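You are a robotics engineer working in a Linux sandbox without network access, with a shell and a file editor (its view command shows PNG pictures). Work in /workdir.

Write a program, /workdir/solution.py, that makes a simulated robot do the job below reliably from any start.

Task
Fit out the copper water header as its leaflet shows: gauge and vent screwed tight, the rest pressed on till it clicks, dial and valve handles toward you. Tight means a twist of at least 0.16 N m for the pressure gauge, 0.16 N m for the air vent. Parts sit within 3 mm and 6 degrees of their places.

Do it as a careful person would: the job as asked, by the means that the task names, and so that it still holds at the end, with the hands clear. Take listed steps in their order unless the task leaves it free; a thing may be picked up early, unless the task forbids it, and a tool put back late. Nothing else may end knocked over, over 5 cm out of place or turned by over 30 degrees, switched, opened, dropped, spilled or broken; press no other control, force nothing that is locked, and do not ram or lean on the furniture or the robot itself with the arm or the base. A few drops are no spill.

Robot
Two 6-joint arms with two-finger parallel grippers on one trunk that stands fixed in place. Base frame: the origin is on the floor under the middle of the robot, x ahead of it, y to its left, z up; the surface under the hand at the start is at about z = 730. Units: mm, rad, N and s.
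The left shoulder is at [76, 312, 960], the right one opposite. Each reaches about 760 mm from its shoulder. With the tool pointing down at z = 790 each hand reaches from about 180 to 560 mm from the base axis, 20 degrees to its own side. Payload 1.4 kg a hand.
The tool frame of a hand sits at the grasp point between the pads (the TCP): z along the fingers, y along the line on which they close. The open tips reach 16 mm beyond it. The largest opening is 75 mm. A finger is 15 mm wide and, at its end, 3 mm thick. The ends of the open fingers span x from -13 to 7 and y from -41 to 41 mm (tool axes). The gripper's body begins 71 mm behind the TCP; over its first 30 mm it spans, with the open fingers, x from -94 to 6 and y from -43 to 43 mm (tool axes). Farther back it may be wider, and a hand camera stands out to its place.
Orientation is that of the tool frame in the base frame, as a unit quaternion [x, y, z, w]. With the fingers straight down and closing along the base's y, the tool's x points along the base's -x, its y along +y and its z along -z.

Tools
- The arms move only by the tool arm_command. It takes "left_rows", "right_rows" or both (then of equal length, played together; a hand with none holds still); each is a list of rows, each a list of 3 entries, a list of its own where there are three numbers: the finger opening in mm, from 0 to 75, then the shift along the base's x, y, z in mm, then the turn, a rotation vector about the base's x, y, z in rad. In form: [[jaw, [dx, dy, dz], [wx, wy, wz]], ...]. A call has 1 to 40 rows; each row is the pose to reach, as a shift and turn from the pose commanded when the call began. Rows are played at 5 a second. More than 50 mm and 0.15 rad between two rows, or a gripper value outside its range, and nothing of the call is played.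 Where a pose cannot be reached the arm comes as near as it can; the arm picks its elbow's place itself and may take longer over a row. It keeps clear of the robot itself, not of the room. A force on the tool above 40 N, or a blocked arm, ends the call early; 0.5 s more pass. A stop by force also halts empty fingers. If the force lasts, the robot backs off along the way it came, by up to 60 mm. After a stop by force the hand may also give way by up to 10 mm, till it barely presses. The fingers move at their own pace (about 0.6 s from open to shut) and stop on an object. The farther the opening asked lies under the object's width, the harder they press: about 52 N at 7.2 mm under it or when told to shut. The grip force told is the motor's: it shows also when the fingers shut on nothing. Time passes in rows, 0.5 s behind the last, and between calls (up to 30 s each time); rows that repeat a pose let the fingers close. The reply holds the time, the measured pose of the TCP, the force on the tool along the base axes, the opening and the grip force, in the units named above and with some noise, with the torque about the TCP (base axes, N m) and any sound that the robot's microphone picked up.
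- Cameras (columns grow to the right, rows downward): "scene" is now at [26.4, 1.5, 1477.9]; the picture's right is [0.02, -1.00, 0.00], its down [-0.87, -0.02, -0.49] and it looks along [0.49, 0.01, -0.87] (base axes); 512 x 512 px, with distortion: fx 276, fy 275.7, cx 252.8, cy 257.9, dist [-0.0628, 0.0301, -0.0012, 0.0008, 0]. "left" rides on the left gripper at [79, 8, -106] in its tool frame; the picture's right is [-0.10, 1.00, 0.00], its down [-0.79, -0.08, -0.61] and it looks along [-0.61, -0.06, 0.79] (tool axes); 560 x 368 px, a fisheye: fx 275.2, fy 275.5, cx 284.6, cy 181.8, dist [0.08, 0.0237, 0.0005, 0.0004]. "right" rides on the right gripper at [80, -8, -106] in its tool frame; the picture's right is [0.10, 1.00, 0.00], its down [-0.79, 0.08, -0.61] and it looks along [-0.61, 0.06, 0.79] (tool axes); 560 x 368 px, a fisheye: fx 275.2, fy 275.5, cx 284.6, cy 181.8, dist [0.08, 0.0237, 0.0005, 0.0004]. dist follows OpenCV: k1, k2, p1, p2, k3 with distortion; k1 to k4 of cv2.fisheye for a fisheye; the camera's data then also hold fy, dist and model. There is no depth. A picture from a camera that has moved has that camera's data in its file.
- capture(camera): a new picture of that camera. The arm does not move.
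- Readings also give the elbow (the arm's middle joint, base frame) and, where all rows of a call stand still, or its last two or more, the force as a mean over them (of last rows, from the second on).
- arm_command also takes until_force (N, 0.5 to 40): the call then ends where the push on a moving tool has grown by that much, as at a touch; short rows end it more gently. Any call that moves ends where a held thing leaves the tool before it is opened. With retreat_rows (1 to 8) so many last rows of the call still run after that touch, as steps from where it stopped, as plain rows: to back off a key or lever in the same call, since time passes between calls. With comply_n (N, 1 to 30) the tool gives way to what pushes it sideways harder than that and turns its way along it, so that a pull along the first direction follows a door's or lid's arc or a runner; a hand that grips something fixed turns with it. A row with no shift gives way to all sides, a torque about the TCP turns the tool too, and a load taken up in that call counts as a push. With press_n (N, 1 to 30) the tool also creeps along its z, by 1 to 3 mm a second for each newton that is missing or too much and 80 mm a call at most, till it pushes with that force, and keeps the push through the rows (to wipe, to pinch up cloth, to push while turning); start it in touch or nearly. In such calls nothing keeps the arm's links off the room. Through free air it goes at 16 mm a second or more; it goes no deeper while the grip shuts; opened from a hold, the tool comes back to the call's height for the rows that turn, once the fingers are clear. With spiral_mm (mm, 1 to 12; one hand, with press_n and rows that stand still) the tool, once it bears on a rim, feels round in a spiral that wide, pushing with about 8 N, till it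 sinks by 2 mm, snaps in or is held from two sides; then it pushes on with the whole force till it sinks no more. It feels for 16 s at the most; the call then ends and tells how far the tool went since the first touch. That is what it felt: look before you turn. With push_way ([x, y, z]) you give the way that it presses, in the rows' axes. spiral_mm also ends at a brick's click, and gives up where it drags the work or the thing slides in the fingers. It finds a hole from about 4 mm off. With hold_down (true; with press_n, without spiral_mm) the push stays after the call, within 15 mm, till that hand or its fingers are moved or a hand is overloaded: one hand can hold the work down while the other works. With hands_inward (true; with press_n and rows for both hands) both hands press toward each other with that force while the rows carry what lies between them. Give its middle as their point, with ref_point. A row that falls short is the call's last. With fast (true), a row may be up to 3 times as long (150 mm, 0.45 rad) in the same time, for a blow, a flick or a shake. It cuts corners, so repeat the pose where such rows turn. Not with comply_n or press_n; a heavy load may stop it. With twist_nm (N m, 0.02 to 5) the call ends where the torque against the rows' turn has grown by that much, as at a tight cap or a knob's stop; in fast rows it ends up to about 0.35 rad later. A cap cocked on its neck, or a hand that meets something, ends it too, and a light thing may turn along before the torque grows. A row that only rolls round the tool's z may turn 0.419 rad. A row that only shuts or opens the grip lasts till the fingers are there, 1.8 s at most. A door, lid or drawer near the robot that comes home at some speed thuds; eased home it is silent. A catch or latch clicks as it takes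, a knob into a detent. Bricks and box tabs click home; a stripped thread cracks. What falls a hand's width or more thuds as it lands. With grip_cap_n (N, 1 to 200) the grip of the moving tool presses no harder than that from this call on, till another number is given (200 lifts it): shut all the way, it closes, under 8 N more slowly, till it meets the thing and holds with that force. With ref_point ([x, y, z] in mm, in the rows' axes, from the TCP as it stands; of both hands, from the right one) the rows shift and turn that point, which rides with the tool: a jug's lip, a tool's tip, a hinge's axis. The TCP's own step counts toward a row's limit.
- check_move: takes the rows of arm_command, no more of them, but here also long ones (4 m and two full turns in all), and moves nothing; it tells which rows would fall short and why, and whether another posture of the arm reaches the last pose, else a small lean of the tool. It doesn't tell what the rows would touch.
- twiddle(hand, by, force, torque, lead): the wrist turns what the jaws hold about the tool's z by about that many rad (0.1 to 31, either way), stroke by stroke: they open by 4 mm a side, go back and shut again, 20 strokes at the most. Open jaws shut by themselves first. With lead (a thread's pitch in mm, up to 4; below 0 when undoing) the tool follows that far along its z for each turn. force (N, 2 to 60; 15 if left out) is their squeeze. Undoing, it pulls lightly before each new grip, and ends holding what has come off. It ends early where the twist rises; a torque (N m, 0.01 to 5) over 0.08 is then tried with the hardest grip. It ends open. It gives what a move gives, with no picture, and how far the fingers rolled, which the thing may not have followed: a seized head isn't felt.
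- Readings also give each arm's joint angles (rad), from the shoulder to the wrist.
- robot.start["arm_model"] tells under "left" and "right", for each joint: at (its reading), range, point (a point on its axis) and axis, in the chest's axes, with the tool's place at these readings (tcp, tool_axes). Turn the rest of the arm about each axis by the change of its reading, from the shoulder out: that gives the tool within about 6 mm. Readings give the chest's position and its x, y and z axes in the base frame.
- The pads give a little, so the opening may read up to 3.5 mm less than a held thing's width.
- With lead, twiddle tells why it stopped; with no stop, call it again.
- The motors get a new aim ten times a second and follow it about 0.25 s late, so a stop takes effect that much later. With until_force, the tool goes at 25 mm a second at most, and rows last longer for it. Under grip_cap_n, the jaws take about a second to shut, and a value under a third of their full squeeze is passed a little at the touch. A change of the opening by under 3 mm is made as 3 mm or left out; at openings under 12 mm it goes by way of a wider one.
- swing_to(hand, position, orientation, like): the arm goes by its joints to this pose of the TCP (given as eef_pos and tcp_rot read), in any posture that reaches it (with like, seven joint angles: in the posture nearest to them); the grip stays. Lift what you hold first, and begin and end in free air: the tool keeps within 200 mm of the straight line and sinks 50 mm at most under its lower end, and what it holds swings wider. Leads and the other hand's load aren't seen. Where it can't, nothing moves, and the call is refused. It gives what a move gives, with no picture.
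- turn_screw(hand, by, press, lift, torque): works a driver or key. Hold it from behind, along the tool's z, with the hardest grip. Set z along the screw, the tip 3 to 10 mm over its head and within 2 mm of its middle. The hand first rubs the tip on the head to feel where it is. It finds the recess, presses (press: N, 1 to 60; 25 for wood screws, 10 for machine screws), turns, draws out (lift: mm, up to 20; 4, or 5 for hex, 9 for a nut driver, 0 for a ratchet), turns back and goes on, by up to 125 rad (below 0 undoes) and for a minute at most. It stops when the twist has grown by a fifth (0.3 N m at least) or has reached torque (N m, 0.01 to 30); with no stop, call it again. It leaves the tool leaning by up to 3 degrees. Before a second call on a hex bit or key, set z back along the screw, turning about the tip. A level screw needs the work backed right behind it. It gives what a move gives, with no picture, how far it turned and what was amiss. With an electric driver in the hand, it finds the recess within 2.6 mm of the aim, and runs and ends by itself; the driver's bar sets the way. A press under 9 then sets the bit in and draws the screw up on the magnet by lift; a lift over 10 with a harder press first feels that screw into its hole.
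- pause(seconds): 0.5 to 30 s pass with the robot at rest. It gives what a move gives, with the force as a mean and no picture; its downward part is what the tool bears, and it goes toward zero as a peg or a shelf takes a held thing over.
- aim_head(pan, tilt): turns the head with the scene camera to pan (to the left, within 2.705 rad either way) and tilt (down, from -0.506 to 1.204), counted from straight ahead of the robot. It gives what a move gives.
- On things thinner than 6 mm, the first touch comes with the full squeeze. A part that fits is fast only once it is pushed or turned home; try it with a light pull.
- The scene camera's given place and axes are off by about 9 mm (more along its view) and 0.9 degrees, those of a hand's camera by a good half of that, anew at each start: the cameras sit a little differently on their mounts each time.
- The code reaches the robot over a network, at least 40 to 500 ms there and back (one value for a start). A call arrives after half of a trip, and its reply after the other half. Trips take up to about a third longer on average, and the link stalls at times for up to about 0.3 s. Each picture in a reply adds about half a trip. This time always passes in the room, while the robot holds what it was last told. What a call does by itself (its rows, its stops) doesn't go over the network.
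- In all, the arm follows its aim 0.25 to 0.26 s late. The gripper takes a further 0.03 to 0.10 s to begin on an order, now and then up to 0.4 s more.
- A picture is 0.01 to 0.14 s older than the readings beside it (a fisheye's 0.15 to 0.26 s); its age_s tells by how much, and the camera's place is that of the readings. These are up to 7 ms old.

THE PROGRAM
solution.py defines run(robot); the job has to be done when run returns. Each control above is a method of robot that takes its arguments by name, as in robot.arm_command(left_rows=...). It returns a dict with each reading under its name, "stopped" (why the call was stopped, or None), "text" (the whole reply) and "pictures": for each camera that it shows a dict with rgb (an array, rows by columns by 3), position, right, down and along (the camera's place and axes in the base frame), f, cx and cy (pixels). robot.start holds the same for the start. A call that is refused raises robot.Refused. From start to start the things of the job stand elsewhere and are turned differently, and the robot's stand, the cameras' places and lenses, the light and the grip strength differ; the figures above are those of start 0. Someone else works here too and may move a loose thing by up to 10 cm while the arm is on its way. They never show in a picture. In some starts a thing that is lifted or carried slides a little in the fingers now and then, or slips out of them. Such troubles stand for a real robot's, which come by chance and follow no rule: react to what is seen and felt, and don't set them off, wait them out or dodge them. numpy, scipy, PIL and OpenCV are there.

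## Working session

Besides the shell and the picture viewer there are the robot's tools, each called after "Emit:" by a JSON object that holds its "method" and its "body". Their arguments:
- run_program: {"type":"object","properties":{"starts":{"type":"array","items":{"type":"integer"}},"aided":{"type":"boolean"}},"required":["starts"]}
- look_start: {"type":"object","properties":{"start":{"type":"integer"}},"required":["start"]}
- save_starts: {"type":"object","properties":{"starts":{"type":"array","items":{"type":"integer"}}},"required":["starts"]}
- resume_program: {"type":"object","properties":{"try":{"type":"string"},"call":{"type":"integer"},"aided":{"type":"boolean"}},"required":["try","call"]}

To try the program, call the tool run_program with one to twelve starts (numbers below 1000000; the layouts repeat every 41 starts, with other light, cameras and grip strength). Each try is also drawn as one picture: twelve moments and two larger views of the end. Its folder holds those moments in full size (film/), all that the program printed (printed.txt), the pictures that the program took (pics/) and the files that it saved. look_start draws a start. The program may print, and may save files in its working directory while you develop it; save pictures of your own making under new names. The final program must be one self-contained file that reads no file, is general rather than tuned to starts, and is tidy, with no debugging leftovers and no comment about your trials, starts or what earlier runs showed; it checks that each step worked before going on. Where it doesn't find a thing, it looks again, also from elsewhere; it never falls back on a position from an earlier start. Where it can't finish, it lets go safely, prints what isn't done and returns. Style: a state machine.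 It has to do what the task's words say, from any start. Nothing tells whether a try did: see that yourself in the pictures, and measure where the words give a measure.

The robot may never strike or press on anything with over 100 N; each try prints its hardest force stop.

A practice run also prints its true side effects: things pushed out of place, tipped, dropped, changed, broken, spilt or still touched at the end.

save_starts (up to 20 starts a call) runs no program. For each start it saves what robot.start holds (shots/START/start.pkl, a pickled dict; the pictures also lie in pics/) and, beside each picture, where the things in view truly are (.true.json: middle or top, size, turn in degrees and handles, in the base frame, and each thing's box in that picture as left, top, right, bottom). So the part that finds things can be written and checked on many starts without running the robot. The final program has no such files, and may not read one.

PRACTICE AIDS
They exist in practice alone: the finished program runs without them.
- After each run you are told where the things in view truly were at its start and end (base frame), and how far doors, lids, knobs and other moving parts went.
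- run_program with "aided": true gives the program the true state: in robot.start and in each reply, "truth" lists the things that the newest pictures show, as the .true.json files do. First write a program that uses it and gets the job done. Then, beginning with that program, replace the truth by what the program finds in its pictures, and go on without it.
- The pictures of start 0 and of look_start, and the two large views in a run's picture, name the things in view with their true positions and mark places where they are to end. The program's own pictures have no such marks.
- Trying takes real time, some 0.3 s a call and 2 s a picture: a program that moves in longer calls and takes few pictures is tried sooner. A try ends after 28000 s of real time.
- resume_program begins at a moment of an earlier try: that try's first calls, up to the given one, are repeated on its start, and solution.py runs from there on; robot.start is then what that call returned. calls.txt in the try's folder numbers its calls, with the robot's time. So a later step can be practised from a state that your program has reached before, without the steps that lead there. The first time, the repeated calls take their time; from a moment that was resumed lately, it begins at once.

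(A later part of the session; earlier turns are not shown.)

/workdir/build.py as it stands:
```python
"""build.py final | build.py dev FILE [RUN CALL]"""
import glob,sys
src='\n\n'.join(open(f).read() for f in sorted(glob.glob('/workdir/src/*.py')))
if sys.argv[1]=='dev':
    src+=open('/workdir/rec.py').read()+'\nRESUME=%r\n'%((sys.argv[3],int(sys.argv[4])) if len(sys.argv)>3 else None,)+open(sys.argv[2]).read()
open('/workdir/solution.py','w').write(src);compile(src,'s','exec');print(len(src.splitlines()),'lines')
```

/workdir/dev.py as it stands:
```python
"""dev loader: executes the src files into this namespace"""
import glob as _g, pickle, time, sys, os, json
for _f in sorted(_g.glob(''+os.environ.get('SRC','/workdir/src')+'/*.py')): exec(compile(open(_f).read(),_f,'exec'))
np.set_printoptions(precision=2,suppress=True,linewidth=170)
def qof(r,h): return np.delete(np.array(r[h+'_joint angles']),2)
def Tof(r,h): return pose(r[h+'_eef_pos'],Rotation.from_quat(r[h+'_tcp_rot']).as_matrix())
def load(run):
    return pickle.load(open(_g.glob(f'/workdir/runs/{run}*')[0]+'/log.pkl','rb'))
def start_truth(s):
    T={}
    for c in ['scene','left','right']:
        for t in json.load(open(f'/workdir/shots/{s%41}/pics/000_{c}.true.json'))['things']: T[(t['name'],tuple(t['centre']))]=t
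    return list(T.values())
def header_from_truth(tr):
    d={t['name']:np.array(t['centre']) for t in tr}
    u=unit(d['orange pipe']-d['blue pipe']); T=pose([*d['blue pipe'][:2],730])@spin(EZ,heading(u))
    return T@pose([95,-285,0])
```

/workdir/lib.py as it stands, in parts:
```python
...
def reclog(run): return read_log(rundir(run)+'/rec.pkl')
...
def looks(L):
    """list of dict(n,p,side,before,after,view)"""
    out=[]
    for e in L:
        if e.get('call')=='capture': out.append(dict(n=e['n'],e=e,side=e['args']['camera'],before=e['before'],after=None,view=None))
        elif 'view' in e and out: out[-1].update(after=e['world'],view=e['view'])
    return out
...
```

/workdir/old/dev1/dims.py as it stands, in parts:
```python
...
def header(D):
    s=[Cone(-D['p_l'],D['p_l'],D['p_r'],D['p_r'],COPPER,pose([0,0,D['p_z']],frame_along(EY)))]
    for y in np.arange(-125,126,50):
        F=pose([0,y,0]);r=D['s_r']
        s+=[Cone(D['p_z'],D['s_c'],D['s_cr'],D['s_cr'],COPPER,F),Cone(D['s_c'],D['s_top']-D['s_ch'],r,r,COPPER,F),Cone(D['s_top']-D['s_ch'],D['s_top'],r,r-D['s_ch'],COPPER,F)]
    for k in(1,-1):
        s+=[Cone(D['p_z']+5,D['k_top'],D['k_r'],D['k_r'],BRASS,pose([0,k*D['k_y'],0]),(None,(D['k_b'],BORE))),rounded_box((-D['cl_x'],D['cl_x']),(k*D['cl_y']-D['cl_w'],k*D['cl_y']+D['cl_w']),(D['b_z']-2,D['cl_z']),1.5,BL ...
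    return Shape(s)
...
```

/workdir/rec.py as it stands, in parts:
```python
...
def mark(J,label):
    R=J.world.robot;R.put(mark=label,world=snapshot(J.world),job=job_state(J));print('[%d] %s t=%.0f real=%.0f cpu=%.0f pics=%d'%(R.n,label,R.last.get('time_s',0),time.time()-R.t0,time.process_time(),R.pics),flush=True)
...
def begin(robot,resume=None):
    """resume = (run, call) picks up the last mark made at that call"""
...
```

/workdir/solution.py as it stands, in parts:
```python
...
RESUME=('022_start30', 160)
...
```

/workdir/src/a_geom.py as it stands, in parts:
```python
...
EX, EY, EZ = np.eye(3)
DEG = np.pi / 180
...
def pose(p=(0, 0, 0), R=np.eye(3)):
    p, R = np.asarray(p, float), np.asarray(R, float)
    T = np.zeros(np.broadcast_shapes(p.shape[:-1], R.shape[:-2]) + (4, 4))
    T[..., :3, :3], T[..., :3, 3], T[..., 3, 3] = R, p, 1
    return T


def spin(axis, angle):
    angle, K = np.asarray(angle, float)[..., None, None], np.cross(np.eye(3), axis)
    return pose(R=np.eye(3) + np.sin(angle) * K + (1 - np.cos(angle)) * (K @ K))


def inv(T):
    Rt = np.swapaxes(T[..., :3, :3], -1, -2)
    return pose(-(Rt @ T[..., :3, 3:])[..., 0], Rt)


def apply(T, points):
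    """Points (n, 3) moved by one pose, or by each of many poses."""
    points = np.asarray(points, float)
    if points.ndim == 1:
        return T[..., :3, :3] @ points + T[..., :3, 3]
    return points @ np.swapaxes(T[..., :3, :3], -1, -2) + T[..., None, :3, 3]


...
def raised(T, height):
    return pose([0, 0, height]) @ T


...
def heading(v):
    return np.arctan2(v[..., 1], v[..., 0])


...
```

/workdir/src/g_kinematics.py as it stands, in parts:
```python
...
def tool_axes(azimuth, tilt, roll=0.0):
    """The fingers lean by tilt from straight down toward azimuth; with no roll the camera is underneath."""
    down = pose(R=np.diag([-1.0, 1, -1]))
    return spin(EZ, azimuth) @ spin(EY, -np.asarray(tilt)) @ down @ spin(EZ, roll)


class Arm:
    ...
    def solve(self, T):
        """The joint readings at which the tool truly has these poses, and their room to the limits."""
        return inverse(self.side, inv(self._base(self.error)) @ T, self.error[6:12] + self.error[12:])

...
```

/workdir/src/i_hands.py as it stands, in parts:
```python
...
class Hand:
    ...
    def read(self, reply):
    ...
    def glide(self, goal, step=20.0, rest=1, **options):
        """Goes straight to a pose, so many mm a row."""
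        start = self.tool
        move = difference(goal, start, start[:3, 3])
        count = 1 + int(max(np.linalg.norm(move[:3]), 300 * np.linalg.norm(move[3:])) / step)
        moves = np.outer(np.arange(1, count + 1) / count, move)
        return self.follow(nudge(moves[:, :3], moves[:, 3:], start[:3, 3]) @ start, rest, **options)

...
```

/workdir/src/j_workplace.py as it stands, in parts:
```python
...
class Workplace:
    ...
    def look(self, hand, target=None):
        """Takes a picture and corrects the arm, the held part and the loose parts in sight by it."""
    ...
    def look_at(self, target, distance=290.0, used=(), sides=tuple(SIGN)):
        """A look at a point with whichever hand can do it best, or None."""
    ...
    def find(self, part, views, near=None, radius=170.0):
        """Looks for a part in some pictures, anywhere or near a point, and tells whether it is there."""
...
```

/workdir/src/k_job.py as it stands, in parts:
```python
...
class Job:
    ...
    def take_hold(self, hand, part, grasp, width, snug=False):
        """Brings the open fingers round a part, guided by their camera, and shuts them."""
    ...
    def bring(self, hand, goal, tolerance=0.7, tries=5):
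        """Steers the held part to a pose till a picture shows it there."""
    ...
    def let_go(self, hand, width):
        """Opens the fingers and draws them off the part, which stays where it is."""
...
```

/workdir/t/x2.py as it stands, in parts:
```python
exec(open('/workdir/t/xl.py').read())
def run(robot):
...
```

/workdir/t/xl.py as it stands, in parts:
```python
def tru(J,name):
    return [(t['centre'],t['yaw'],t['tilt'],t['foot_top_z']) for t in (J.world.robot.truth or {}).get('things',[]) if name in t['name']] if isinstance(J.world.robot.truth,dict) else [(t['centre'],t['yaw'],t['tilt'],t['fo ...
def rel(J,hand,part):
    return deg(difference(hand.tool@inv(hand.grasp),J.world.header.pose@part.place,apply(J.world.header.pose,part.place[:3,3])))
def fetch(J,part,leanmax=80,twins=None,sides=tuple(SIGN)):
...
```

```bash
cd /workdir; cat lib.py mklab.py train.py; ls runs; cat runs/023_start30/printed.txt | tail -30
```

```text
"""dev helpers"""
from dev import *
from PIL import Image
MOUNT0={h:pose([79.5,8*s,-106],Rotation.from_matrix(np.array([[-0.096*s,-0.787,-0.609],[0.9953,-0.076*s,-0.059*s],[0,-0.612,0.791]])).as_matrix()) for h,s in SIGN.items()}
MS=pickle.load(open('/workdir/fing.pkl','rb'))[1]
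LF=pickle.load(open('/workdir/leaf.pkl','rb'))
def leaf(st,H): x0,a=LF[st%41];return H@pose([x0-6,0,0])@spin(EZ,a*DEG)@pose([97,0,0])
def hsv_shares(rgb):
    f=cv2.GaussianBlur(rgb,(0,0),0.7).astype(np.float32)/255
    hsv=cv2.cvtColor(f,cv2.COLOR_RGB2HSV);h,s,v=hsv[...,0],hsv[...,1],hsv[...,2]
    wood=(h>20)&(h<55)&(s>.15)&(s<.65)&(v>.35)
    m=np.median(f[wood],0) if wood.sum()>3000 else np.array([.7,.6,.42])
    g=np.array([.70,.60,.42])/m; f=np.clip(f*(g/g.mean()*g.mean()**.5).astype(np.float32),0,1)
    hsv=cv2.cvtColor(f,cv2.COLOR_RGB2HSV);h,s,v=hsv[...,0],hsv[...,1],hsv[...,2]
    S=np.zeros(rgb.shape[:2]+(MATERIALS,),np.float32)
    cu=(h>12)&(h<32)&(s>.52)&(v>.15); S[...,COPPER]=S[...,ORANGE]=cu
    S[...,BRASS]=(h>=35)&(h<55)&(s>.74)&(v>.25)
    S[...,RED]=((h<=12)|(h>340))&(s>.5)&(v>.15); S[...,BLUE]=(h>195)&(h<245)&(s>.45)&(v>.2)
    dark=(v<.3)&(s<.45)|(v<.12); S[...,BLACK]=dark*.7; S[...,BORE]=(v<.3)*.7;S[...,ROBOT]=dark*.3
    S[...,WHITE]=S[...,PAPER]=S[...,DIAL]=(s<.2)&(v>.45)
    S[...,WOOD]=wood
    return cv2.GaussianBlur(S,(0,0),0.6)
class Cam(View):
    def __init__(s,p,T,spread=None,pivot=(0,0,0)): s.lens=Lens(p);s.pose=T;s.spread=spread;s.pivot=pivot;s.riders=[]
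class RawView(Cam):
    def __init__(s,p,*a): super().__init__(p,*a); s.rgb=p['rgb'].astype(np.float32); s.mask=None; s.last=np.zeros(0),np.zeros(0)
    def edges(self,pixels,normals,labels,reach):
        if not len(pixels): return np.zeros(0),np.zeros(0)
        st=np.arange(-reach-2,reach+2.01,.25); line=pixels[:,None]+normals[:,None]*st[:,None]; tang=normals[:,::-1]*[1,-1]
        c=sum(cv2.remap(self.rgb,*(line+tang[:,None]*k).astype(np.float32).transpose(2,0,1).copy(),cv2.INTER_CUBIC,borderMode=cv2.BORDER_REPLICATE) for k in(-.7,0,.7))/3
        n=len(st); d=c[:,n//2+6:n//2+11].mean(1)-c[:,n//2-10:n//2-5].mean(1)
        pr=(c*unit(d)[:,None]).sum(-1); g=(pr[:,6:]-pr[:,:-6])[:,5:-5]; s2=st[8:-8]
        b=np.clip(np.argmax(g*np.exp(-.5*(s2/(1.5*reach))**2),1),1,len(s2)-2); r=np.arange(len(b))
        a0,a1,a2=g[r,b-1],g[r,b],g[r,b+1]; den=a0-2*a1+a2
        off=s2[b]+.25*np.clip(.5*(a0-a2)/np.where(den<-1e-6,den,-1e9),-1,1)
        thick=(labels[:,1]==labels[:,2])&(labels[:,3]==labels[:,4])
        w=np.clip((a1-8)/25,0,1)*(b>1)*(b<len(s2)-2)*thick
        if self.mask is not None: q=pixels.astype(int); w=w*(self.mask[q[:,1],q[:,0]]==0)
        self.last=off,w
        return off,w
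COL=dict(red=RED,blue=BLUE,white=WHITE,orange=ORANGE)
@lru_cache(None)
def shape_of(n):
    w=n.split()
    return valve_shape(COL[w[0]]) if w[1]=='valve' else pipe_shape(COL[w[0]]) if w[1]=='pipe' else dict(cap=cap_shape,vent=vent_shape,gauge=gauge_shape)[w[1]]()
def is_part(t): return t['name'].split()[-1] in('valve','pipe','cap','vent','gauge')
def part_poses(t):
    """the poses that fit a truth entry (yaw = heading of its local x)"""
    k=t['name'].split()[-1]; c=np.array(t['centre']); sz=np.array(t['size'])
    mid=[0,-5,32] if k=='valve' else [0,0,sz[2]/2]
    Fix=spin(EZ,-np.pi/2)   # my x (handle, dial) = its -y
    out=[]
    if t['tilt']==0: Rs=[spin(EZ,t['yaw']*DEG)]
    else:
        Rs=[]; zr=t['foot_top_z'][1]-t['foot_top_z'][0]
        ro=np.arange(0,360,1.)*DEG; R=spin(EY,t['tilt']*DEG)@spin(EZ,ro)
        ext=np.abs(R[:,2,:3])@sz; e=np.abs(ext-zr)
        for i in range(360):
            if e[i]<1.6 and e[i]<=e[i-1] and e[i]<e[(i+1)%360]: Rs.append(spin(EZ,t['yaw']*DEG-heading(R[i,:3,0]))@R[i])
    return [pose(c)@R@pose(-np.array(mid))@Fix for R in Rs]
def montage(ims,cols,name='a',rot=True):
    ims=[i[::-1,::-1] if rot and i.shape[0]!=i.shape[1] else i for i in ims]
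    w=max(i.shape[1] for i in ims);h=max(i.shape[0] for i in ims);M=np.zeros((h*((len(ims)+cols-1)//cols),w*cols,3),np.uint8)
    for k,i in enumerate(ims): M[k//cols*h:k//cols*h+i.shape[0],k%cols*w:k%cols*w+i.shape[1]]=i
    Image.fromarray(M).save(f'/workdir/v/{name}.png')
def overlay(rgb,view,scene,s=2,things=None,col=(0,255,0)):
    im=cv2.resize(rgb,None,fx=s,fy=s,interpolation=cv2.INTER_CUBIC)
    px=view.contour(scene,things or scene)[2]
    q=np.rint((px+.5)*s-.5).astype(int); im[q[:,1],q[:,0]]=col; im[q[:,1],q[:,0]+1]=col
    return im
PAL=np.array([[90,90,90],[190,160,110],[200,220,200],[120,0,160],[200,90,30],[230,200,0],[10,10,10],[255,0,0],[0,60,255],[255,255,255],[255,150,90],[0,255,255],[0,130,0]],np.float32)
def paint(S): return np.clip(S[...,:13].astype(np.float32)@PAL/255,0,255).astype(np.uint8)
exec(open('/workdir/rec.py').read())
class Fake:
    Refused=RuntimeError
    def __init__(s,start): s.start=start
    def capture(s,camera): return {'pictures':{camera:s.p}}
    def aim_head(s,**k): pass
def rundir(run): return sorted(glob.glob(f'/workdir/runs/{run}*'))[0] if not os.path.isdir(f'/workdir/runs/{run}') else f'/workdir/runs/{run}'
import glob
def reclog(run): return read_log(rundir(run)+'/rec.pkl')
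def pic_of(e):
    p=dict(next(iter(e['reply']['pictures'].values())));p['rgb']=cv2.imdecode(p['rgb'],1);return p
def looks(L):
    """list of dict(n,p,side,before,after,view)"""
    out=[]
    for e in L:
        if e.get('call')=='capture': out.append(dict(n=e['n'],e=e,side=e['args']['camera'],before=e['before'],after=None,view=None))
        elif 'view' in e and out: out[-1].update(after=e['world'],view=e['view'])
    return out
def world_of(L,S):
    W=Workplace(Fake(L[0]['start']));restore(W,S);return W
def cam_of(W,k,p=None):
    p=p or pic_of(k['e'])
    if k['side']=='scene': return Cam(p,stated_pose(p))
    h=W.hands[k['side']];v=Cam(p,k['view']);v.riders=[Thing(finger_shape(round(h.width,1)),h.fingers.pose)]
    return v
"""label maps (c1,c2,frac) for the pictures of fitted runs -> data/NAME.npy (H,W,6 uint8)"""
from lib import *
import glob
SETS=[[i] for i in range(13)]+[[OTHER,WOOD],[OTHER,PAPER],list(range(13)),[OTHER,WOOD,PAPER],[OTHER,ROBOT],[OTHER,WOOD,PAPER,ROBOT],[OTHER,WOOD,PAPER,BRASS,RED,BLUE,WHITE,BLACK,BORE]]
OW,OP,ANY,BG,ODARK,NONKIT,NEIGH=range(13,20)
KIT=Shape([box((-124,-16),(388,422),(0,18),NEIGH),box((46,104),(382,413),(0,34),NEIGH),box((-170,150),(455,830),(0,66),NEIGH),Block([[x,y,z] for x,z in((190,0),(338,270),(400,0)) for y in(365,800)],OP)])
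BENCH=Shape([box((-218,190),(-346,864),(-1,0),WOOD),box((-228,520),(-356,880),(-40,-1),OW)])
FOOT=Shape([Block([[x,y,z] for x,z in((-3,0),(145,269),(150,269),(200,0)) for y in(-213,213)],BG)])
PL=Shape([box((-110,160),(-445,445),(780,868),ODARK)])
def labels(rgb,v,scene,H,lf,arms=(),hand=False):
    base=list(scene)+[Thing(BENCH,H),Thing(KIT,H),Thing(PL,np.eye(4))]
    inner=Thing(Shape([Block([[x+d,y,z] for x,z in((1,5),(142,261)) for y in(-207,207) for d in(0,1)],PAPER)]),lf@pose([-4,0,0]))
    sc=base+[inner,Thing(FOOT,lf)]
    px,depth,m,idx=v.render(sc);m=m.astype(np.int16);hs=hsv_shares(rgb);hsv=cv2.cvtColor(cv2.GaussianBlur(rgb,(0,0),1),cv2.COLOR_RGB2HSV)
    bg=np.where(cv2.dilate(hs[...,WOOD],np.ones((5,5)))>.3,OW,OTHER);bg=np.where(hsv[...,2]<70,ODARK,bg)
    def fill(m,bg,wood): m=np.where(m<0,bg,m);return np.where((m==OP)&wood,BG,m)
    wood=hs[...,WOOD]>.2
    e=(cv2.dilate(m,np.ones((3,3)))!=cv2.erode(m,np.ones((3,3))))&(cv2.dilate(((m>=ROBOT)&(m<13)).astype(np.uint8),np.ones((3,3)))>0)
    out=np.zeros(m.shape+(3,),np.uint8);out[...,0]=out[...,1]=fill(m,bg,wood);out[...,2]=255
    k=np.arange(13);sub=np.stack([(k+.5)/13-.5,((k*5)%13+.5)/13-.5],1);P=px[e]
    ms=v.cast(sc,v.rays((P[:,None]+sub).reshape(-1,2)))[1].reshape(len(P),13);ms=fill(ms,bg[e][:,None],wood[e][:,None])
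    cnt=(ms[...,None]==np.arange(20)).sum(1);o=np.argsort(-cnt,1)[:,:2];c=np.take_along_axis(cnt,o,1)
    out[e]=np.column_stack([o,255*c[:,0]/c.sum(1)])
    def put(mask,c): out[mask]=(c,c,255)
    for side,q in arms:
        F=links(side,q);B=[(F[-1],hand_balls(75))]*(not(hand==side))+[(F[i],b) for i,b in LINK_BALLS.items()]+[(F[0],np.array([[0,0,z,62.] for z in(-80,-30,20)])),(F[1],np.array([[0,0,65,50.]]))]
        R=v.rays(px[::2,::2]);hit=np.zeros(R.shape[:2],bool)
        for T,b in B:
            for c,r in zip(apply(T,b[:,:3])-v.eye,b[:,3]+14):
                if c@c>r*r+900: hit|=(R@c>np.sqrt(c@c-r*r))&(depth[::2,::2]>np.linalg.norm(c)-r)
        hit=np.repeat(np.repeat(hit,2,0),2,1)&(m!=ROBOT);kit=(m>ROBOT)&(m<13);put(hit&kit,ANY);put(hit&~kit,NONKIT)
    if hand:
        band=np.zeros(m.shape,bool);band[262:,55:510]=1;fing=(m==ROBOT);dark=(hsv[...,2]<75)&((hsv[...,1]<110)|(hsv[...,2]<30))
        d=(dark&band|fing).astype(np.uint8);d[325:,200:370]=1;n,lab=cv2.connectedComponents(cv2.morphologyEx(d,cv2.MORPH_CLOSE,np.ones((5,5))));body=(lab==lab[350,280])&band
        near=(cv2.dilate(body.astype(np.uint8),np.ones((15,15)))>0)&band&~fing;put(near,ANY)
        core=np.zeros(m.shape,bool);core[262:,150:420]=1;put((cv2.erode(body.astype(np.uint8),np.ones((3,3)))>0)&core&~fing,ROBOT)
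    return out
PAL2=np.vstack([PAL,[[140,125,100],[140,150,140],[255,0,255],[120,170,120],[60,0,80],[0,80,80],[0,160,160]]]).astype(np.uint8)
def show(d): return np.hstack([d[...,:3],PAL2[d[...,3]]])
if __name__=='__main__':
  os.makedirs('data',exist_ok=True)
  for run in sys.argv[1:]:
    F=pickle.load(open(f'runs/{run}/fit.pkl','rb'));L=load(run);H=F['H'];scene=[Thing(HEADER,H),Thing(TIMBER,H)]+[Thing(shape_of(n),T) for n,T in zip(F['names'],F['poses'])];ims=[]
    for i,(p,C,err) in enumerate(zip(L['pics'],F['cams'],F['err'])):
        if err>.55: continue
        v=Cam(p,C);h=p['cam']
        if h!='scene': v.riders=[Thing(finger_shape(p['state'][h+'_grip_width']),inv(MS[h,F['st']]))]
        d=np.dstack([p['rgb'],labels(p['rgb'],v,scene,H,F['leaf'],[(s,qof(p['state'],s)) for s in SIGN],h!='scene' and h)]);np.save(f'data/{run}_{i}.npy',d)
        if i%8==1: ims.append(show(d)[100:468] if h=='scene' else show(d)[::-1,::-1])
    montage(ims[:4],1,'l',False)
"""train.py MINUTES LR PROCS [init.pkl] out.pkl : hogwild training of the U-Net"""
from mklab import *
from scipy.linalg.blas import sgemm
import multiprocessing as mp
f32=np.float32;C=96;SET=np.zeros((20,13),f32)
for i,s in enumerate(SETS): SET[i,s]=1
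sizes=[(n*n*a*b,b) for n,a,b in LAYERS];NP=sum(a+b for a,b in sizes)
def split(v):
    out=[];o=0
    for n,a,b in LAYERS: out.append((v[o:o+n*n*a*b].reshape(n*n,a,b),v[o+n*n*a*b:o+n*n*a*b+b]));o+=n*n*a*b+b
    return out
def conv(x,W,b):
    h,w,c=x.shape;n=len(W)
    if n==1: return (x.reshape(-1,c)@W[0]+b).reshape(h,w,-1),x
    if n==4: x=x.reshape(h//2,2,w//2,2,c).transpose(0,2,1,3,4).reshape(-1,4*c);return (x@W.reshape(4*c,-1)+b).reshape(h//2,w//2,-1),x
    p=np.zeros((h+3,w+2,c),f32);p[1:h+1,1:w+1]=x;p=p.reshape(-1,c);M=h*(w+2);y=np.empty((M,len(b)),f32);y[:]=b
    for k in range(9): o=k//3*(w+2)+k%3;sgemm(1,W[k].T,p[o:o+M].T,1,y.T,overwrite_c=1)
    return y.reshape(h,w+2,-1)[:,:w],p
def back(d,W,p,gW,gb,need=True):
    h,w,c=d.shape;n=len(W)
    if n!=9:
        d=d.reshape(-1,c);gb+=np.ones(len(d),f32)@d;gW+=(p.reshape(len(d),-1).T@d).reshape(gW.shape);e=d@W.reshape(-1,c).T
        return e.reshape(h,w,-1) if n==1 else e.reshape(h,w,2,2,-1).transpose(0,2,1,3,4).reshape(2*h,2*w,-1)
    D=np.zeros((h,w+2,c),f32);D[:,:w]=d;D=D.reshape(-1,c);M=len(D);gb+=np.ones(M,f32)@D;e=np.zeros_like(p) if need else None
    for k in range(9):
        o=k//3*(w+2)+k%3;gW[k]+=p[o:o+M].T@D
        if need: sgemm(1,W[k].T,D.T,1,e[o:o+M].T,trans_a=1,overwrite_c=1)
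    if need: return e.reshape(h+3,w+2,-1)[1:h+1,1:w+1]
def up(x): return x.repeat(2,0).repeat(2,1)
def dn(d): d=d[::2]+d[1::2];return d[:,::2]+d[:,1::2]
def step(P,G,x,lab,wt):
    A=[];K=[]
    for i,(W,b) in enumerate(P):
        if i in(8,9,10): x=up(x)+A[{8:4,9:2,10:0}[i]]
        y,p=conv(x,W,b);x=np.maximum(y,0) if i<11 else y;A.append(x);K.append(p)
    z=np.ascontiguousarray(x.reshape(-1,13).T);e=np.exp(z-z.max(0));e+=1e-20;p=e/e.sum(0);l=lab.reshape(-1,3);f=l[:,2]/f32(255);wt=wt.ravel()
    a=p*SET.T[:,l[:,0]];sa=a.sum(0)+1e-20;d=p-a*(f/sa);loss=-f*np.log(sa);k=np.flatnonzero(f<1)
    a=p[:,k]*SET.T[:,l[k,1]];sa=a.sum(0)+1e-20;d[:,k]-=a*((1-f[k])/sa);loss[k]-=(1-f[k])*np.log(sa)-(1-f[k])*np.log(1-f[k])-f[k]*np.log(f[k])
    d=np.ascontiguousarray((d*wt).T).reshape(x.shape);S={}
    for i in range(11,-1,-1):
        if i in S: d=d+S[i]
        if i<11: d=d*(A[i]>0)
        d=back(d,P[i][0],K[i],*G[i],i>0)
        if i in(8,9,10): S[{8:4,9:2,10:0}[i]]=d;d=dn(d)
    return loss@wt
def index(files):
    cache='data/index.pkl';I=pickle.load(open(cache,'rb')) if os.path.exists(cache) else {};rng=np.random.default_rng(0)
    for f in files:
        if f not in I:
            m=np.load(f)[...,3];I[f]={}
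            for c in range(13):
                q=np.argwhere(m==c)
                if len(q)>8: I[f][c]=(len(q),q[rng.integers(len(q),size=24)].astype(np.int16))
    pickle.dump(I,open(cache,'wb'));return I
CW=np.array([.1,.1,.08,.1,.12,.16,.09,.06,.05,.07,.07,.02,.03]);CW/=CW.sum()
def work(rank,buf,minutes,lr,files,I,out):
    rng=np.random.default_rng(rank+int(time.time()));v=np.frombuffer(buf,f32);P=split(v);g=np.zeros(NP,f32);G=split(g);m=0*g;s=0*g;t0=time.time();n=0;L=[];last=t0;ema=v.copy()
    pool={c:[f for f in files if c in I[f]] for c in range(13)};cum={c:np.cumsum([I[f][c][0]**.25 for f in pool[c]]) for c in pool}
    border=np.zeros((C,C),f32);border[6:-6,6:-6]=1/C**2/8;ker=np.ones((5,5),np.uint8)
    while (u:=(time.time()-t0)/60/minutes)<1:
        g[:]=0;l=0
        for _ in range(8):
            c=rng.choice(13,p=CW)
            if not pool[c]: c=BRASS
            f=pool[c][np.searchsorted(cum[c],rng.random()*cum[c][-1])];D=np.load(f,mmap_mode='r');q=I[f][c][1][rng.integers(24)]+rng.integers(-34,35,2)-C//2
            q=np.clip(q,-8,np.array(D.shape[:2])-C+8);lo=np.maximum(-q,0);hi=np.maximum(q+C-D.shape[:2],0);d=np.array(D[q[0]+lo[0]:q[0]+C,q[1]+lo[1]:q[1]+C])
            if lo.any() or hi.any(): d=np.pad(d,((lo[0],hi[0]),(lo[1],hi[1]),(0,0)),'edge')
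            d=np.rot90(d,rng.integers(4));d=d[::-1] if rng.random()<.5 else d;x=d[...,:3].astype(f32)/255;lab=np.ascontiguousarray(d[...,3:])
            if rng.random()<.85:
                if rng.random()<.3: x=cv2.GaussianBlur(x,(0,0),rng.uniform(.4,.9))
                grey=x@np.full((3,3),1/3,f32);x=np.maximum(grey+(x-grey)*f32(np.exp(rng.normal()*.08)),0)
                x=(x*2)**f32(np.exp(rng.normal()*.1))*np.exp(rng.normal()*.18+rng.normal()*.04*np.array([1,0,-1.3])+rng.normal(size=3)*.02).astype(f32)/2
                if rng.random()<.4: x=x+rng.standard_normal(x.shape,f32)*f32(rng.uniform(.003,.022))
            kit=np.where((lab[...,0]>=ROBOT)&(lab[...,0]<13),lab[...,0],0).astype(np.uint8);edge=cv2.dilate(kit,ker)!=cv2.erode(kit,ker)
            l+=step(P,G,features(np.clip(x,0,1)*255),lab,border*(1+2*edge+(kit>ROBOT)).astype(f32))
        n+=1;L.append(l);nrm=np.linalg.norm(g);avg=nrm if n==1 else .98*avg+.02*min(nrm,2*avg);g*=min(1,2*avg/nrm)
        m+=.1*(g-m);s+=.005*(g*g-s);a=lr*min(n/150,1)*min(1,(1-u)/.7+.01);v-=f32(a)*(m/(np.sqrt(s/(1-.995**n))+1e-8)+.01*v)
        if rank==0 and time.time()-last>120: print(n,'%.2f %.4f'%(u,np.mean(L)),flush=True);L=[];last=time.time();pickle.dump(v.copy(),open(out,'wb'))
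def export(v,path='src/z_weights.py'):
    b=b''
    for W,bias in split(v): sc=(np.abs(W).max((0,1))/90+1e-9).astype(f32);b+=sc.tobytes()+bias.astype(f32).tobytes()+np.rint(W/sc).astype(np.int8).tobytes()
    t=base64.b85encode(zlib.compress(b,9)).decode()
    open(path,'w').write('# The weights of material_shares: for each layer its scales, its biases and its 8-bit steps.\nWEIGHTS = """\n'+'\n'.join(t[i:i+118] for i in range(0,len(t),118))+'\n"""\n')
if __name__=='__main__':
    minutes,lr,procs=float(sys.argv[1]),float(sys.argv[2]),int(sys.argv[3]);out=sys.argv[-1]
    files=[f for f in sorted(glob.glob('data/*.npy')) if not os.environ.get('HOLD') or os.environ['HOLD'] not in f];I=index(files);buf=mp.RawArray('f',NP);v=np.frombuffer(buf,f32);rng=np.random.default_rng(0)
    if len(sys.argv)>5: v[:]=pickle.load(open(sys.argv[4],'rb'))
    else:
        for i,(W,b) in enumerate(split(v)): W[:]=rng.normal(size=W.shape)*np.sqrt((2 if i<8 else 1)/W.shape[0]/W.shape[1]);b[:]=.02
    print(NP,len(files),flush=True);ps=[mp.Process(target=work,args=(r,buf,minutes,lr,files,I,out)) for r in range(procs)]
    for p in ps: p.start()
    for p in ps: p.join()
    pickle.dump(v.copy(),open(out,'wb'))
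002_start1
005_start0
006_start0
007_start0
007_start1
007_start21
008_start30
009_start30
010_start30
011_start3
012_start3
013_start3
014_start10
014_start14
014_start18
014_start23
014_start26
014_start31
014_start32
014_start38
014_start4
014_start8
015_start18
015_start21
015_start26
015_start3
015_start30
015_start4
016_start30
017_start30
018_start30
019_start30
020_start30
021_start30
022_start30
023_start30
2 0 True z 835.9 [-0.8 -0.7  1.8] [0.2  0.33 0.07] [] lag -0.9 
2 1 True z 835.7 [-1.3 -0.8  2.4] [0.07 0.45 0.03] [] lag -1.1 
2 2 True z 835.4 [2.9 1.5 3. ] [-0.18  0.31  0.07] [] lag -0.4 
2 3 True z 835.3 [4.1 1.  4.8] [-0.21  0.14  0.05] [] lag -0.5 
2 4 True z 835.3 [3.9 2.  3.4] [-0.49  0.21 -0.01] [] lag -0.3 
2 5 True z 835.3 [3.5 1.2 4.1] [-0.44  0.24  0.04] [] lag -0.3 
2 6 True z 835.1 [-0.8  0.4  2.6] [-0.46  0.28  0.06] [] lag -0.1 
2 7 True z 834.9 [ 3.9 -0.1  2.8] [-0.1   0.31  0.16] [] lag -0.7 [([410.0, -260.0, 821.0], 152.0, 0, [785.0, 857.0])]
2 8 True z 834.7 [ 6.1 -0.4  2.8] [-0.4   0.75  0.54] [] lag -2.7 [([410.0, -260.0, 821.0], 135.0, 0, [785.0, 857.0])]
[203] stroke t=316 real=64 cpu=6 pics=4
3 0 True z 835.3 [0.6 1.1 2. ] [-0.01 -0.12  0.43] [] lag -3.3 [([410.0, -260.0, 821.0], 135.0, 0, [785.0, 857.0])]
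3 1 True z 835.1 [-2.   0.1  0.7] [-0.04 -0.42  0.4 ] [] lag -2.5 [([410.0, -260.0, 821.0], 135.0, 0, [785.0, 857.0])]
3 2 True z 835.1 [-0.7  0.5  0. ] [-0.07 -0.05  0.53] [] lag -3.7 [([410.0, -260.0, 821.0], 135.0, 0, [785.0, 857.0])]
3 3 True z 834.5 [0.7 0.4 2.4] [-0.16 -0.12  0.61] [] lag -4.6 [([410.0, -260.0, 821.0], 135.0, 0, [785.0, 857.0])]
3 4 True z 834.6 [1.5 1.  0.3] [-0.17 -0.08  0.73] [] lag -4.5 [([410.0, -260.0, 821.0], 135.0, 0, [785.0, 857.0])]
3 5 True z 834.5 [2.6 2.  1.6] [-0.33 -0.05  0.82] [] lag -5.2 [([410.0, -260.0, 821.0], 135.0, 0, [785.0, 857.0])]
3 6 True z 834.5 [3.7 2.7 1.9] [-0.56  0.18  0.84] [] lag -4.9 [([410.0, -260.0, 821.0], 135.0, 0, [785.0, 857.0])]
3 7 True z 833.9 [1.2 1.4 1.9] [-0.46  0.19  0.69] [] lag -4.3 [([410.0, -260.0, 821.0], 135.0, 0, [785.0, 857.0])]
3 8 True z 834.3 [ 3.5  1.4 -0.2] [-0.51  0.26  0.62] [] lag -3.6 [([410.0, -260.0, 821.0], 135.0, 0, [785.0, 857.0])]
[225] stroke t=338 real=89 cpu=6 pics=13
4 0 True z 834.7 [1.8 3.5 2.1] [ 0.   -0.01  0.43] [] lag -3.3 [([410.0, -260.0, 821.0], 135.0, 0, [785.0, 857.0])]
4 1 True z 834.3 [-2.1 -0.1  2.3] [0.05 0.01 0.35] [] lag -2.7 [([410.0, -260.0, 821.0], 135.0, 0, [785.0, 857.0])]
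4 2 True z 834.5 [-3.5  0.7 -0.1] [-0.17 -0.21  0.54] [] lag -3.5 [([410.0, -260.0, 821.0], 135.0, 0, [785.0, 857.0])]
4 3 True z 834.4 [-0.4  2.2 -0.2] [-0.18 -0.08  0.71] [] lag -4.2 [([410.0, -260.0, 821.0], 135.0, 0, [785.0, 857.0])]
4 4 True z 834.2 [5.  0.5 2.4] [-0.1   0.02  0.74] [] lag -4.5 [([410.0, -260.0, 821.0], 135.0, 0, [785.0, 857.0])]
4 5 True z 834.1 [3.  2.7 1.3] [-0.5  -0.11  0.86] [] lag -5.2 [([410.0, -260.0, 821.0], 135.0, 0, [785.0, 857.0])]
4 6 True z 833.7 [3.5 1.8 2.9] [-0.52  0.14  0.88] [] lag -5.1 [([410.0, -260.0, 821.0], 135.0, 0, [785.0, 857.0])]
4 7 True z 833.1 [-1.5 -0.6  2.6] [-0.25  0.01  0.65] [] lag -4.2 [([410.0, -260.0, 821.0], 135.0, 0, [785.0, 857.0])]
4 8 True z 833.0 [3.6 0.5 3.1] [-0.35  0.29  0.57] [] lag -3.7 [([410.0, -260.0, 821.0], 135.0, 0, [785.0, 857.0])]
[247] stroke t=360 real=113 cpu=7 pics=22
```

View /workdir/start0/pics/000_scene.png

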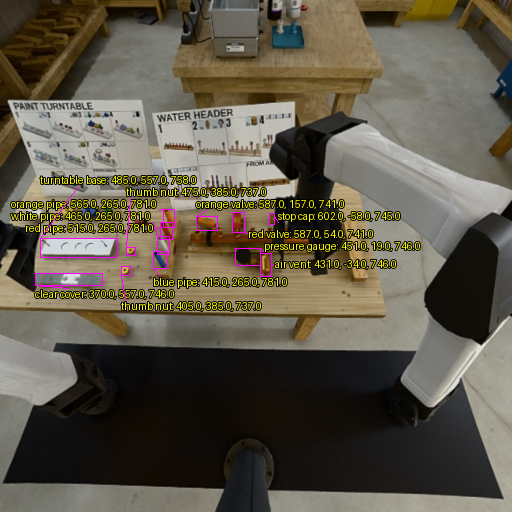

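```bash
cd /workdir; cat > t/x4.py <<'E'
exec(open('/workdir/t/xl.py').read())
def run(robot):
    J=begin(robot,RESUME);W=J.world;part=W.parts[1]
    W.look_at(part.centre);W.find(part,[W.look_at(part.centre,250)],part.centre);print(part.quality)
    hand,goal=fetch(J,part,70,spin(EZ,np.array([50,60,70])*DEG))
    mark(J,'over');J.goal=goal
    J.bring(hand,raised(goal,14));print(tru(J,'gauge'),rel(J,hand,part));mark(J,'brought')
    ok=hand.glide(raised(hand.tool,-12),2,until_force=6);print(ok,hand.force);W.look(hand);print(tru(J,'gauge'),rel(J,hand,part));mark(J,'down')
E
./py build.py dev t/x4.py 015_start30 25
```

```text
2165 lines
```

Emit:
{"method": "resume_program", "body": {"try": "015_start30", "call": 25, "aided": true}}

```text
start 30: the program ran to its end; ended at 146 s after 50 calls; force stops 0; side effects: wm gauge is still touched; picture: runs/024_start30/film.png
truly, at the start (base frame, mm): red valve middle [294.0, 123.0, 741.0], turned -156.0 degrees; red pipe middle [415.0, 215.0, 781.0], turned 90.0 degrees; blue valve middle [522.0, -61.0, 741.0], turned 4.0 degrees; blue pipe middle [315.0, 215.0, 781.0], turned 90.0 degrees; white valve middle [511.0, -193.0, 741.0], turned -126.0 degrees; white pipe middle [365.0, 215.0, 781.0], turned 90.0 degrees; orange valve middle [305.0, -81.0, 741.0], turned 72.0 degrees; orange pipe middle [465.0, 215.0, 781.0], turned 90.0 degrees; stop cap middle [501.0, 38.0, 745.0], turned 157.0 degrees; stop cap middle [303.0, -293.0, 745.0], turned -104.0 degrees; pressure gauge middle [274.0, -171.0, 741.0], turned -58.0 degrees; air vent middle [327.0, -231.0, 746.0], turned 177.0 degrees; thumb nut middle [305.0, 335.0, 737.0], turned 90.0 degrees; thumb nut middle [375.0, 335.0, 737.0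], turned 90.0 degrees; red crank middle [485.0, 328.0, 745.0], turned -90.0 degrees
truly, at the end (base frame, mm): red valve middle [294.0, 123.0, 741.0], turned -156.0 degrees; red pipe middle [415.0, 215.0, 781.0], turned 90.0 degrees; blue valve middle [522.0, -61.0, 741.0], turned 4.0 degrees; blue pipe middle [315.0, 215.0, 781.0], turned 90.0 degrees; white valve middle [511.0, -193.0, 741.0], turned -126.0 degrees; white pipe middle [365.0, 215.0, 781.0], turned 90.0 degrees; orange valve middle [305.0, -81.0, 741.0], turned 72.0 degrees; orange pipe middle [465.0, 215.0, 781.0], turned 90.0 degrees; stop cap middle [501.0, 38.0, 745.0], turned 157.0 degrees; stop cap middle [303.0, -293.0, 745.0], turned -104.0 degrees; pressure gauge middle [410.0, 120.0, 828.0], turned -20.0 degrees; air vent middle [327.0, -231.0, 746.0], turned 177.0 degrees; red crank middle [485.0, 328.0, 745.0], turned -90.0 degrees; thumb nut middle [375.0, 335.0, 737.0], turned 90.0 degrees; thumb nut middle [305.0, 335.0, 737.0], turned 90.0 degrees; leaflet middle [705.0, 2.0, 863.0], turned -88.0 degrees
0.8579311296667692
plan pressure gauge 6.136126305371307 left 14 104.99999999998361 47.8 True (array([221.56, 134.48, 741.02]), array([ 0.38, -0.92,  0.  ]))
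  approach (np.float64(0.5945790753695375), np.int64(278)) [ 3.59  2.19 43.22  0.09 -1.01  0.5 ]
  approach (np.float64(0.44873373729771737), np.int64(293)) [ 3.    1.81 12.97  0.59  0.78 -0.24]
  width 47.1 [ 0.9 -1.1  1. ]
held [ 0.15  0.15 -0.21 -0.21  0.12  0.1 ] 0.5386636635583164 [([273.0, -169.0, 773.0], -58.0, 90, [762.0, 785.0])]
 down [-0.5  0.8  0.5]
 put (np.float64(0.634157138113765), np.int64(273)) [ 1.26  1.61 -0.63  1.28 -0.11 -1.02] [([231.0, 91.0, 741.0], 20.0, 90, [730.0, 752.0])]
plan pressure gauge 2.605755856840272 left 8 60.000000000041354 47.8 True False
  approach (np.float64(0.7430430554187201), np.int64(180)) [  6.99 -10.95  40.38  -0.21   0.07   1.01]
  approach (np.float64(0.6356939751501219), np.int64(138)) [ 0.63 -2.53 12.57  0.46  0.47  0.12]
  width 47.4 [ 1.7 -2.4  0.3]
held [ 0.2  -0.07  1.04 -0.19 -0.26 -0.04] 0.3724386593444368 [([232.0, 90.0, 774.0], 20.0, 90, [763.0, 785.0])]
[61] over t=130 real=59 cpu=18 pics=11
  bring [-0.46 -1.7  -0.23 -0.07 -0.24 -0.19] 0.23
  bring [ 0.22  0.03 -0.52  0.08  0.08 -0.02] 0.24
[([409.0, 120.0, 837.0], -21.0, 0, [800.0, 875.0])] [ 0.22  0.03 13.48  0.12  0.01 69.98]
[73] brought t=143 real=70 cpu=19 pics=13
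False [-0.3 -0.2  0.7]
[([410.0, 120.0, 828.0], -20.0, 0, [791.0, 866.0])] [ 0.46 -1.7   3.37 -0.46 -0.15 70.42]
[75] down t=146 real=73 cpu=19 pics=14
```

```bash
cd /workdir; ./py lv.py 024 3 1 26-80; ./py - <<'E'
from lib import *
print([k['n'] for k in looks(reclog('024'))])
E
```

```text
[27, 29, 33, 35, 40, 42, 50, 52, 54, 59, 61, 67, 73, 75]
```

View /workdir/v/a.png

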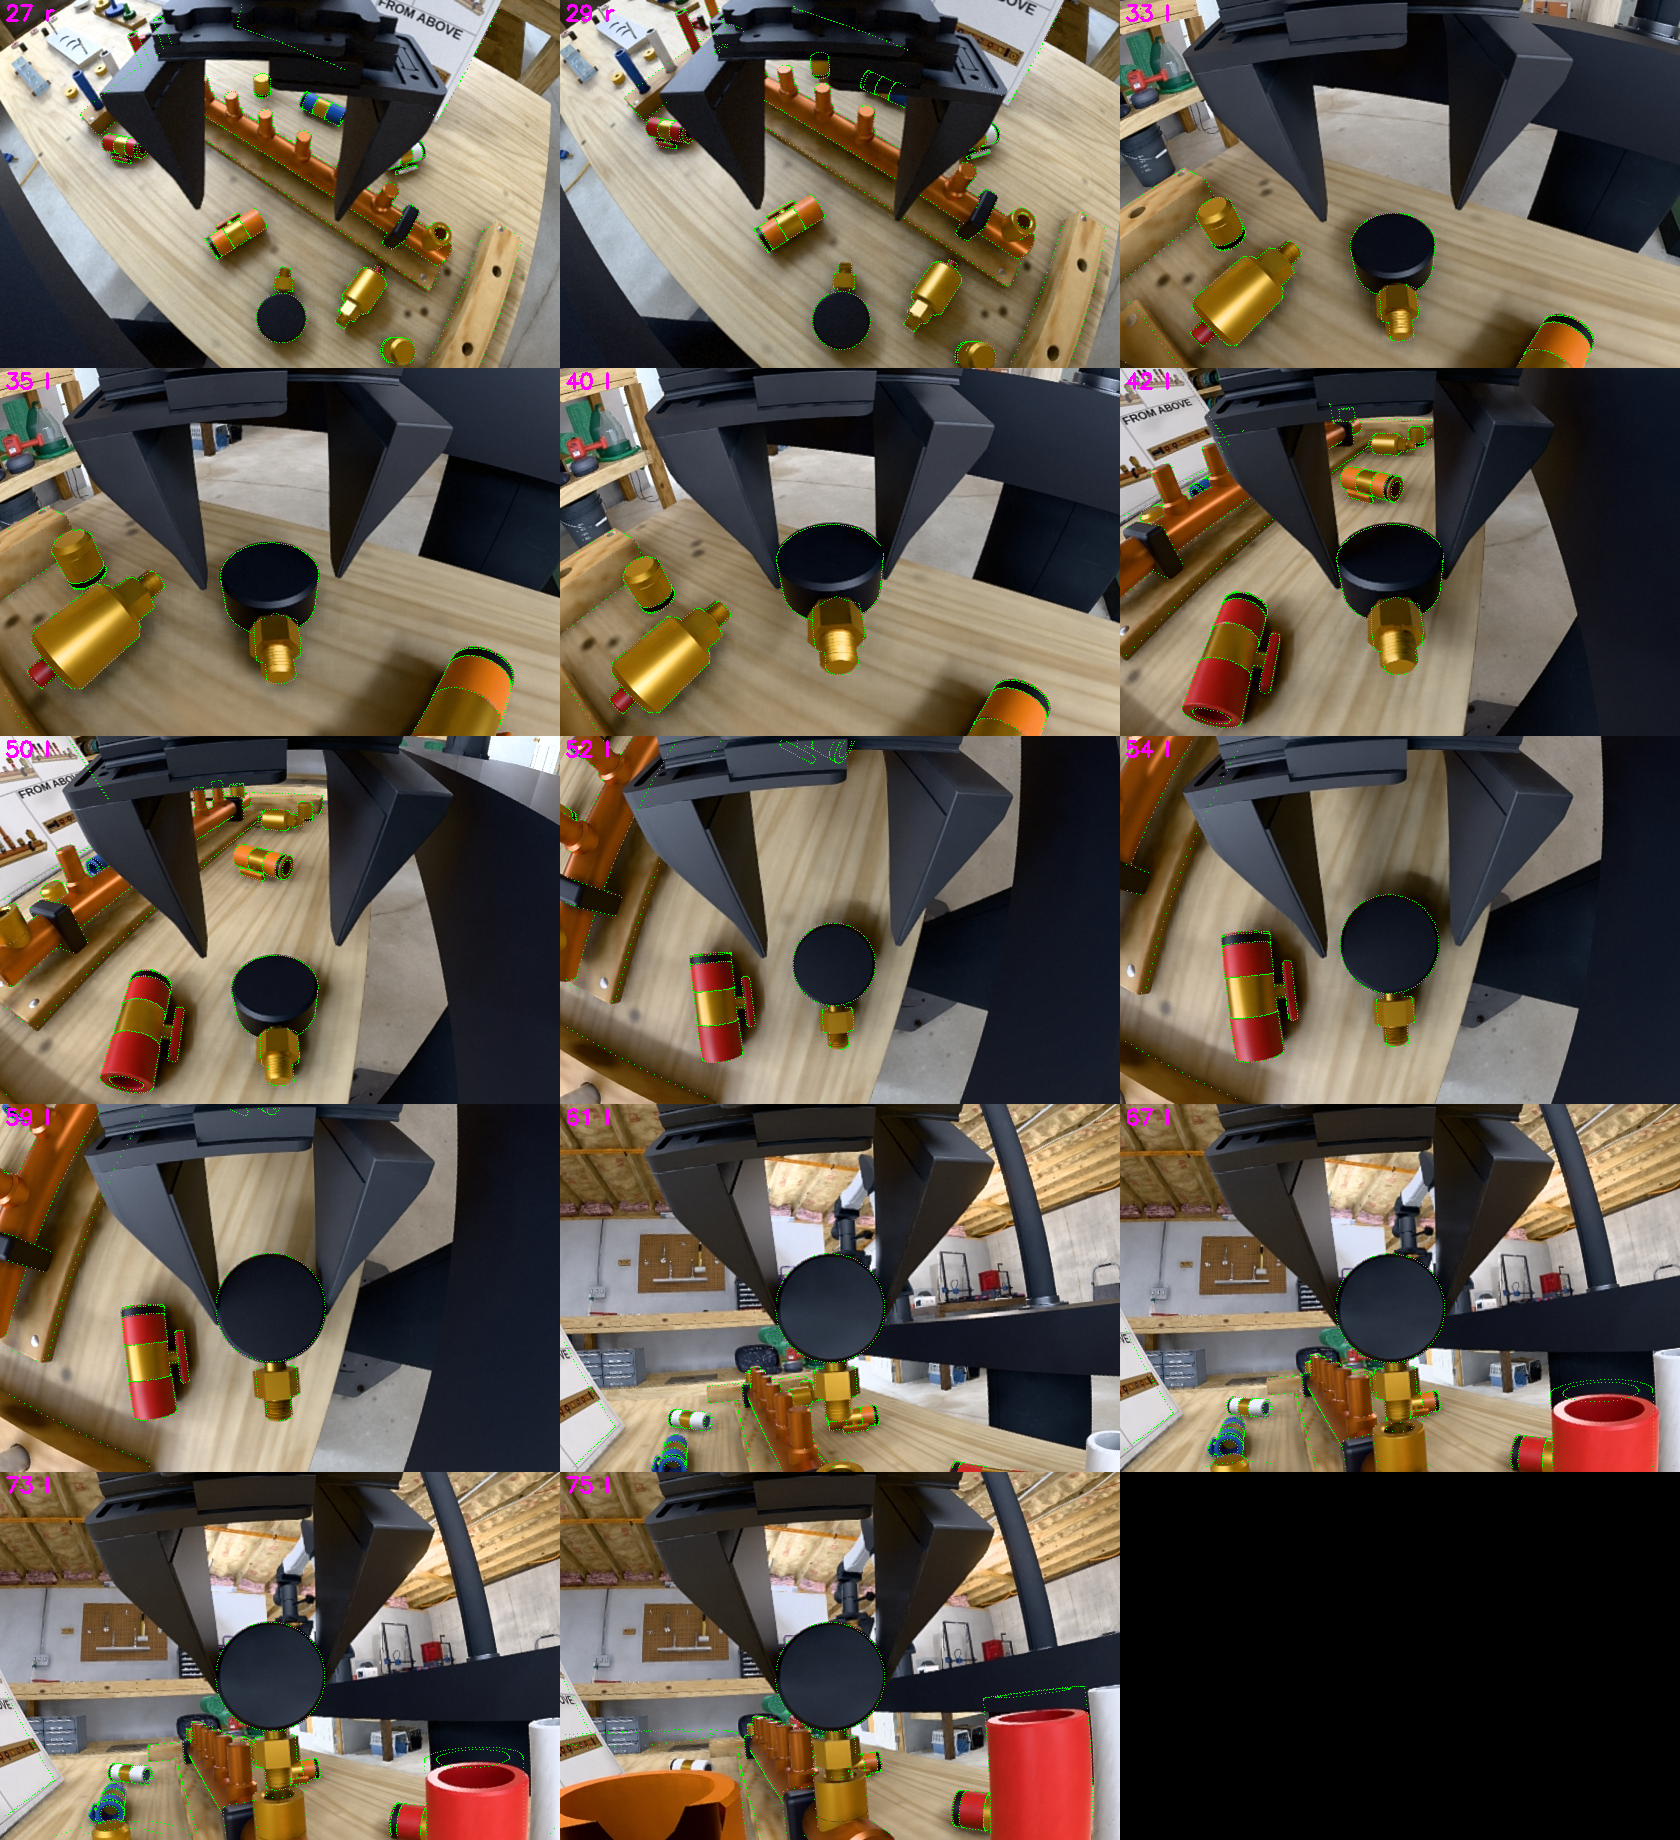

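```bash
cd /workdir; cat > t/x4.py <<'E'
exec(open('/workdir/t/xl.py').read())
def run(robot):
    J=begin(robot,RESUME);W=J.world;part=W.parts[1];hand=W.hands['left'];c=apply(W.header.pose,[0,190,0])
    J.let_go(hand,47.8);print(tru(J,'gauge'));mark(J,'standing')
    part.pose[:2,3]=c[:2]
    az=heading(part.pose[:3,1]);az=az if np.cos(az+.3)>0 else az+np.pi;print('az',az/DEG)
    def face():
        az=heading(part.pose[:3,1]);best=None
        for a in (az,az+np.pi):
            T=pose(apply(part.pose,[0,0,57]))@tool_axes(a,0,0)@pose([0,0,-2]);q,ok=hand.arm.solve(T);print(q,ok)
            if best is None or q[5]>best[0] and ok>0.03: best=q[5],T
        return best[1]
    J.take_hold(hand,part,inv(part.pose)@face(),22);mark(J,'held');print(tru(J,'gauge'),hand.q)
E
./py build.py dev t/x4.py 024_start30 75
```

```text
2170 lines
```

Emit:
{"method": "resume_program", "body": {"try": "024_start30", "call": 75, "aided": true}}

```text
start 30: the program ran to its end; ended at 164 s after 9 calls; force stops 0; side effects: wm gauge is still touched; picture: runs/025_start30/film.png
truly, at the start (base frame, mm): red valve middle [294.0, 123.0, 741.0], turned -156.0 degrees; red pipe middle [415.0, 215.0, 781.0], turned 90.0 degrees; blue valve middle [522.0, -61.0, 741.0], turned 4.0 degrees; blue pipe middle [315.0, 215.0, 781.0], turned 90.0 degrees; white valve middle [511.0, -193.0, 741.0], turned -126.0 degrees; white pipe middle [365.0, 215.0, 781.0], turned 90.0 degrees; orange valve middle [305.0, -81.0, 741.0], turned 72.0 degrees; orange pipe middle [465.0, 215.0, 781.0], turned 90.0 degrees; stop cap middle [501.0, 38.0, 745.0], turned 157.0 degrees; stop cap middle [303.0, -293.0, 745.0], turned -104.0 degrees; pressure gauge middle [274.0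, -171.0, 741.0], turned -58.0 degrees; air vent middle [327.0, -231.0, 746.0], turned 177.0 degrees; thumb nut middle [305.0, 335.0, 737.0], turned 90.0 degrees; thumb nut middle [375.0, 335.0, 737.0], turned 90.0 degrees; red crank middle [485.0, 328.0, 745.0], turned -90.0 degrees
truly, at the end (base frame, mm): red valve middle [294.0, 123.0, 741.0], turned -156.0 degrees; red pipe middle [415.0, 215.0, 781.0], turned 90.0 degrees; blue valve middle [522.0, -61.0, 741.0], turned 4.0 degrees; blue pipe middle [315.0, 215.0, 781.0], turned 90.0 degrees; white valve middle [511.0, -193.0, 741.0], turned -126.0 degrees; white pipe middle [365.0, 215.0, 781.0], turned 90.0 degrees; orange valve middle [305.0, -81.0, 741.0], turned 72.0 degrees; orange pipe middle [465.0, 215.0, 781.0], turned 90.0 degrees; stop cap middle [501.0, 38.0, 745.0], turned 157.0 degrees; stop cap middle [303.0, -293.0, 745.0], turned -104.0 degrees; pressure gauge middle [410.0, 120.0, 828.0], turned -21.0 degrees; air vent middle [327.0, -231.0, 746.0], turned 177.0 degrees; thumb nut middle [375.0, 335.0, 737.0], turned 90.0 degrees; red crank middle [485.0, 328.0, 745.0], turned -90.0 degrees; thumb nut middle [305.0, 335.0, 737.0], turned 90.0 degrees; leaflet middle [705.0, 2.0, 863.0], turned -88.0 degrees
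[([410.0, 120.0, 828.0], -20.0, 0, [791.0, 866.0])]
[78] standing t=153 real=10 cpu=5 pics=1
az -19.454360753311285
[0.45 0.77 1.28 1.15 1.57 0.1 ] 0.3876804327581467
[ 0.47  0.45  1.81  0.94  1.57 -3.02] -0.9628925523779475
  approach (np.float64(0.8827996107092023), np.int64(74)) [ 1.33  2.37 45.98 -0.3   0.5   1.63]
  approach (np.float64(0.6577403624164665), np.int64(59)) [-0.64 -1.33 11.08  0.18  0.02  0.95]
  width 21.3 [0.  0.  1.5]
[84] held t=164 real=18 cpu=7 pics=3
[([410.0, 120.0, 828.0], -20.0, 0, [791.0, 866.0])] [0.46 0.77 1.28 1.14 1.58 0.06]
```

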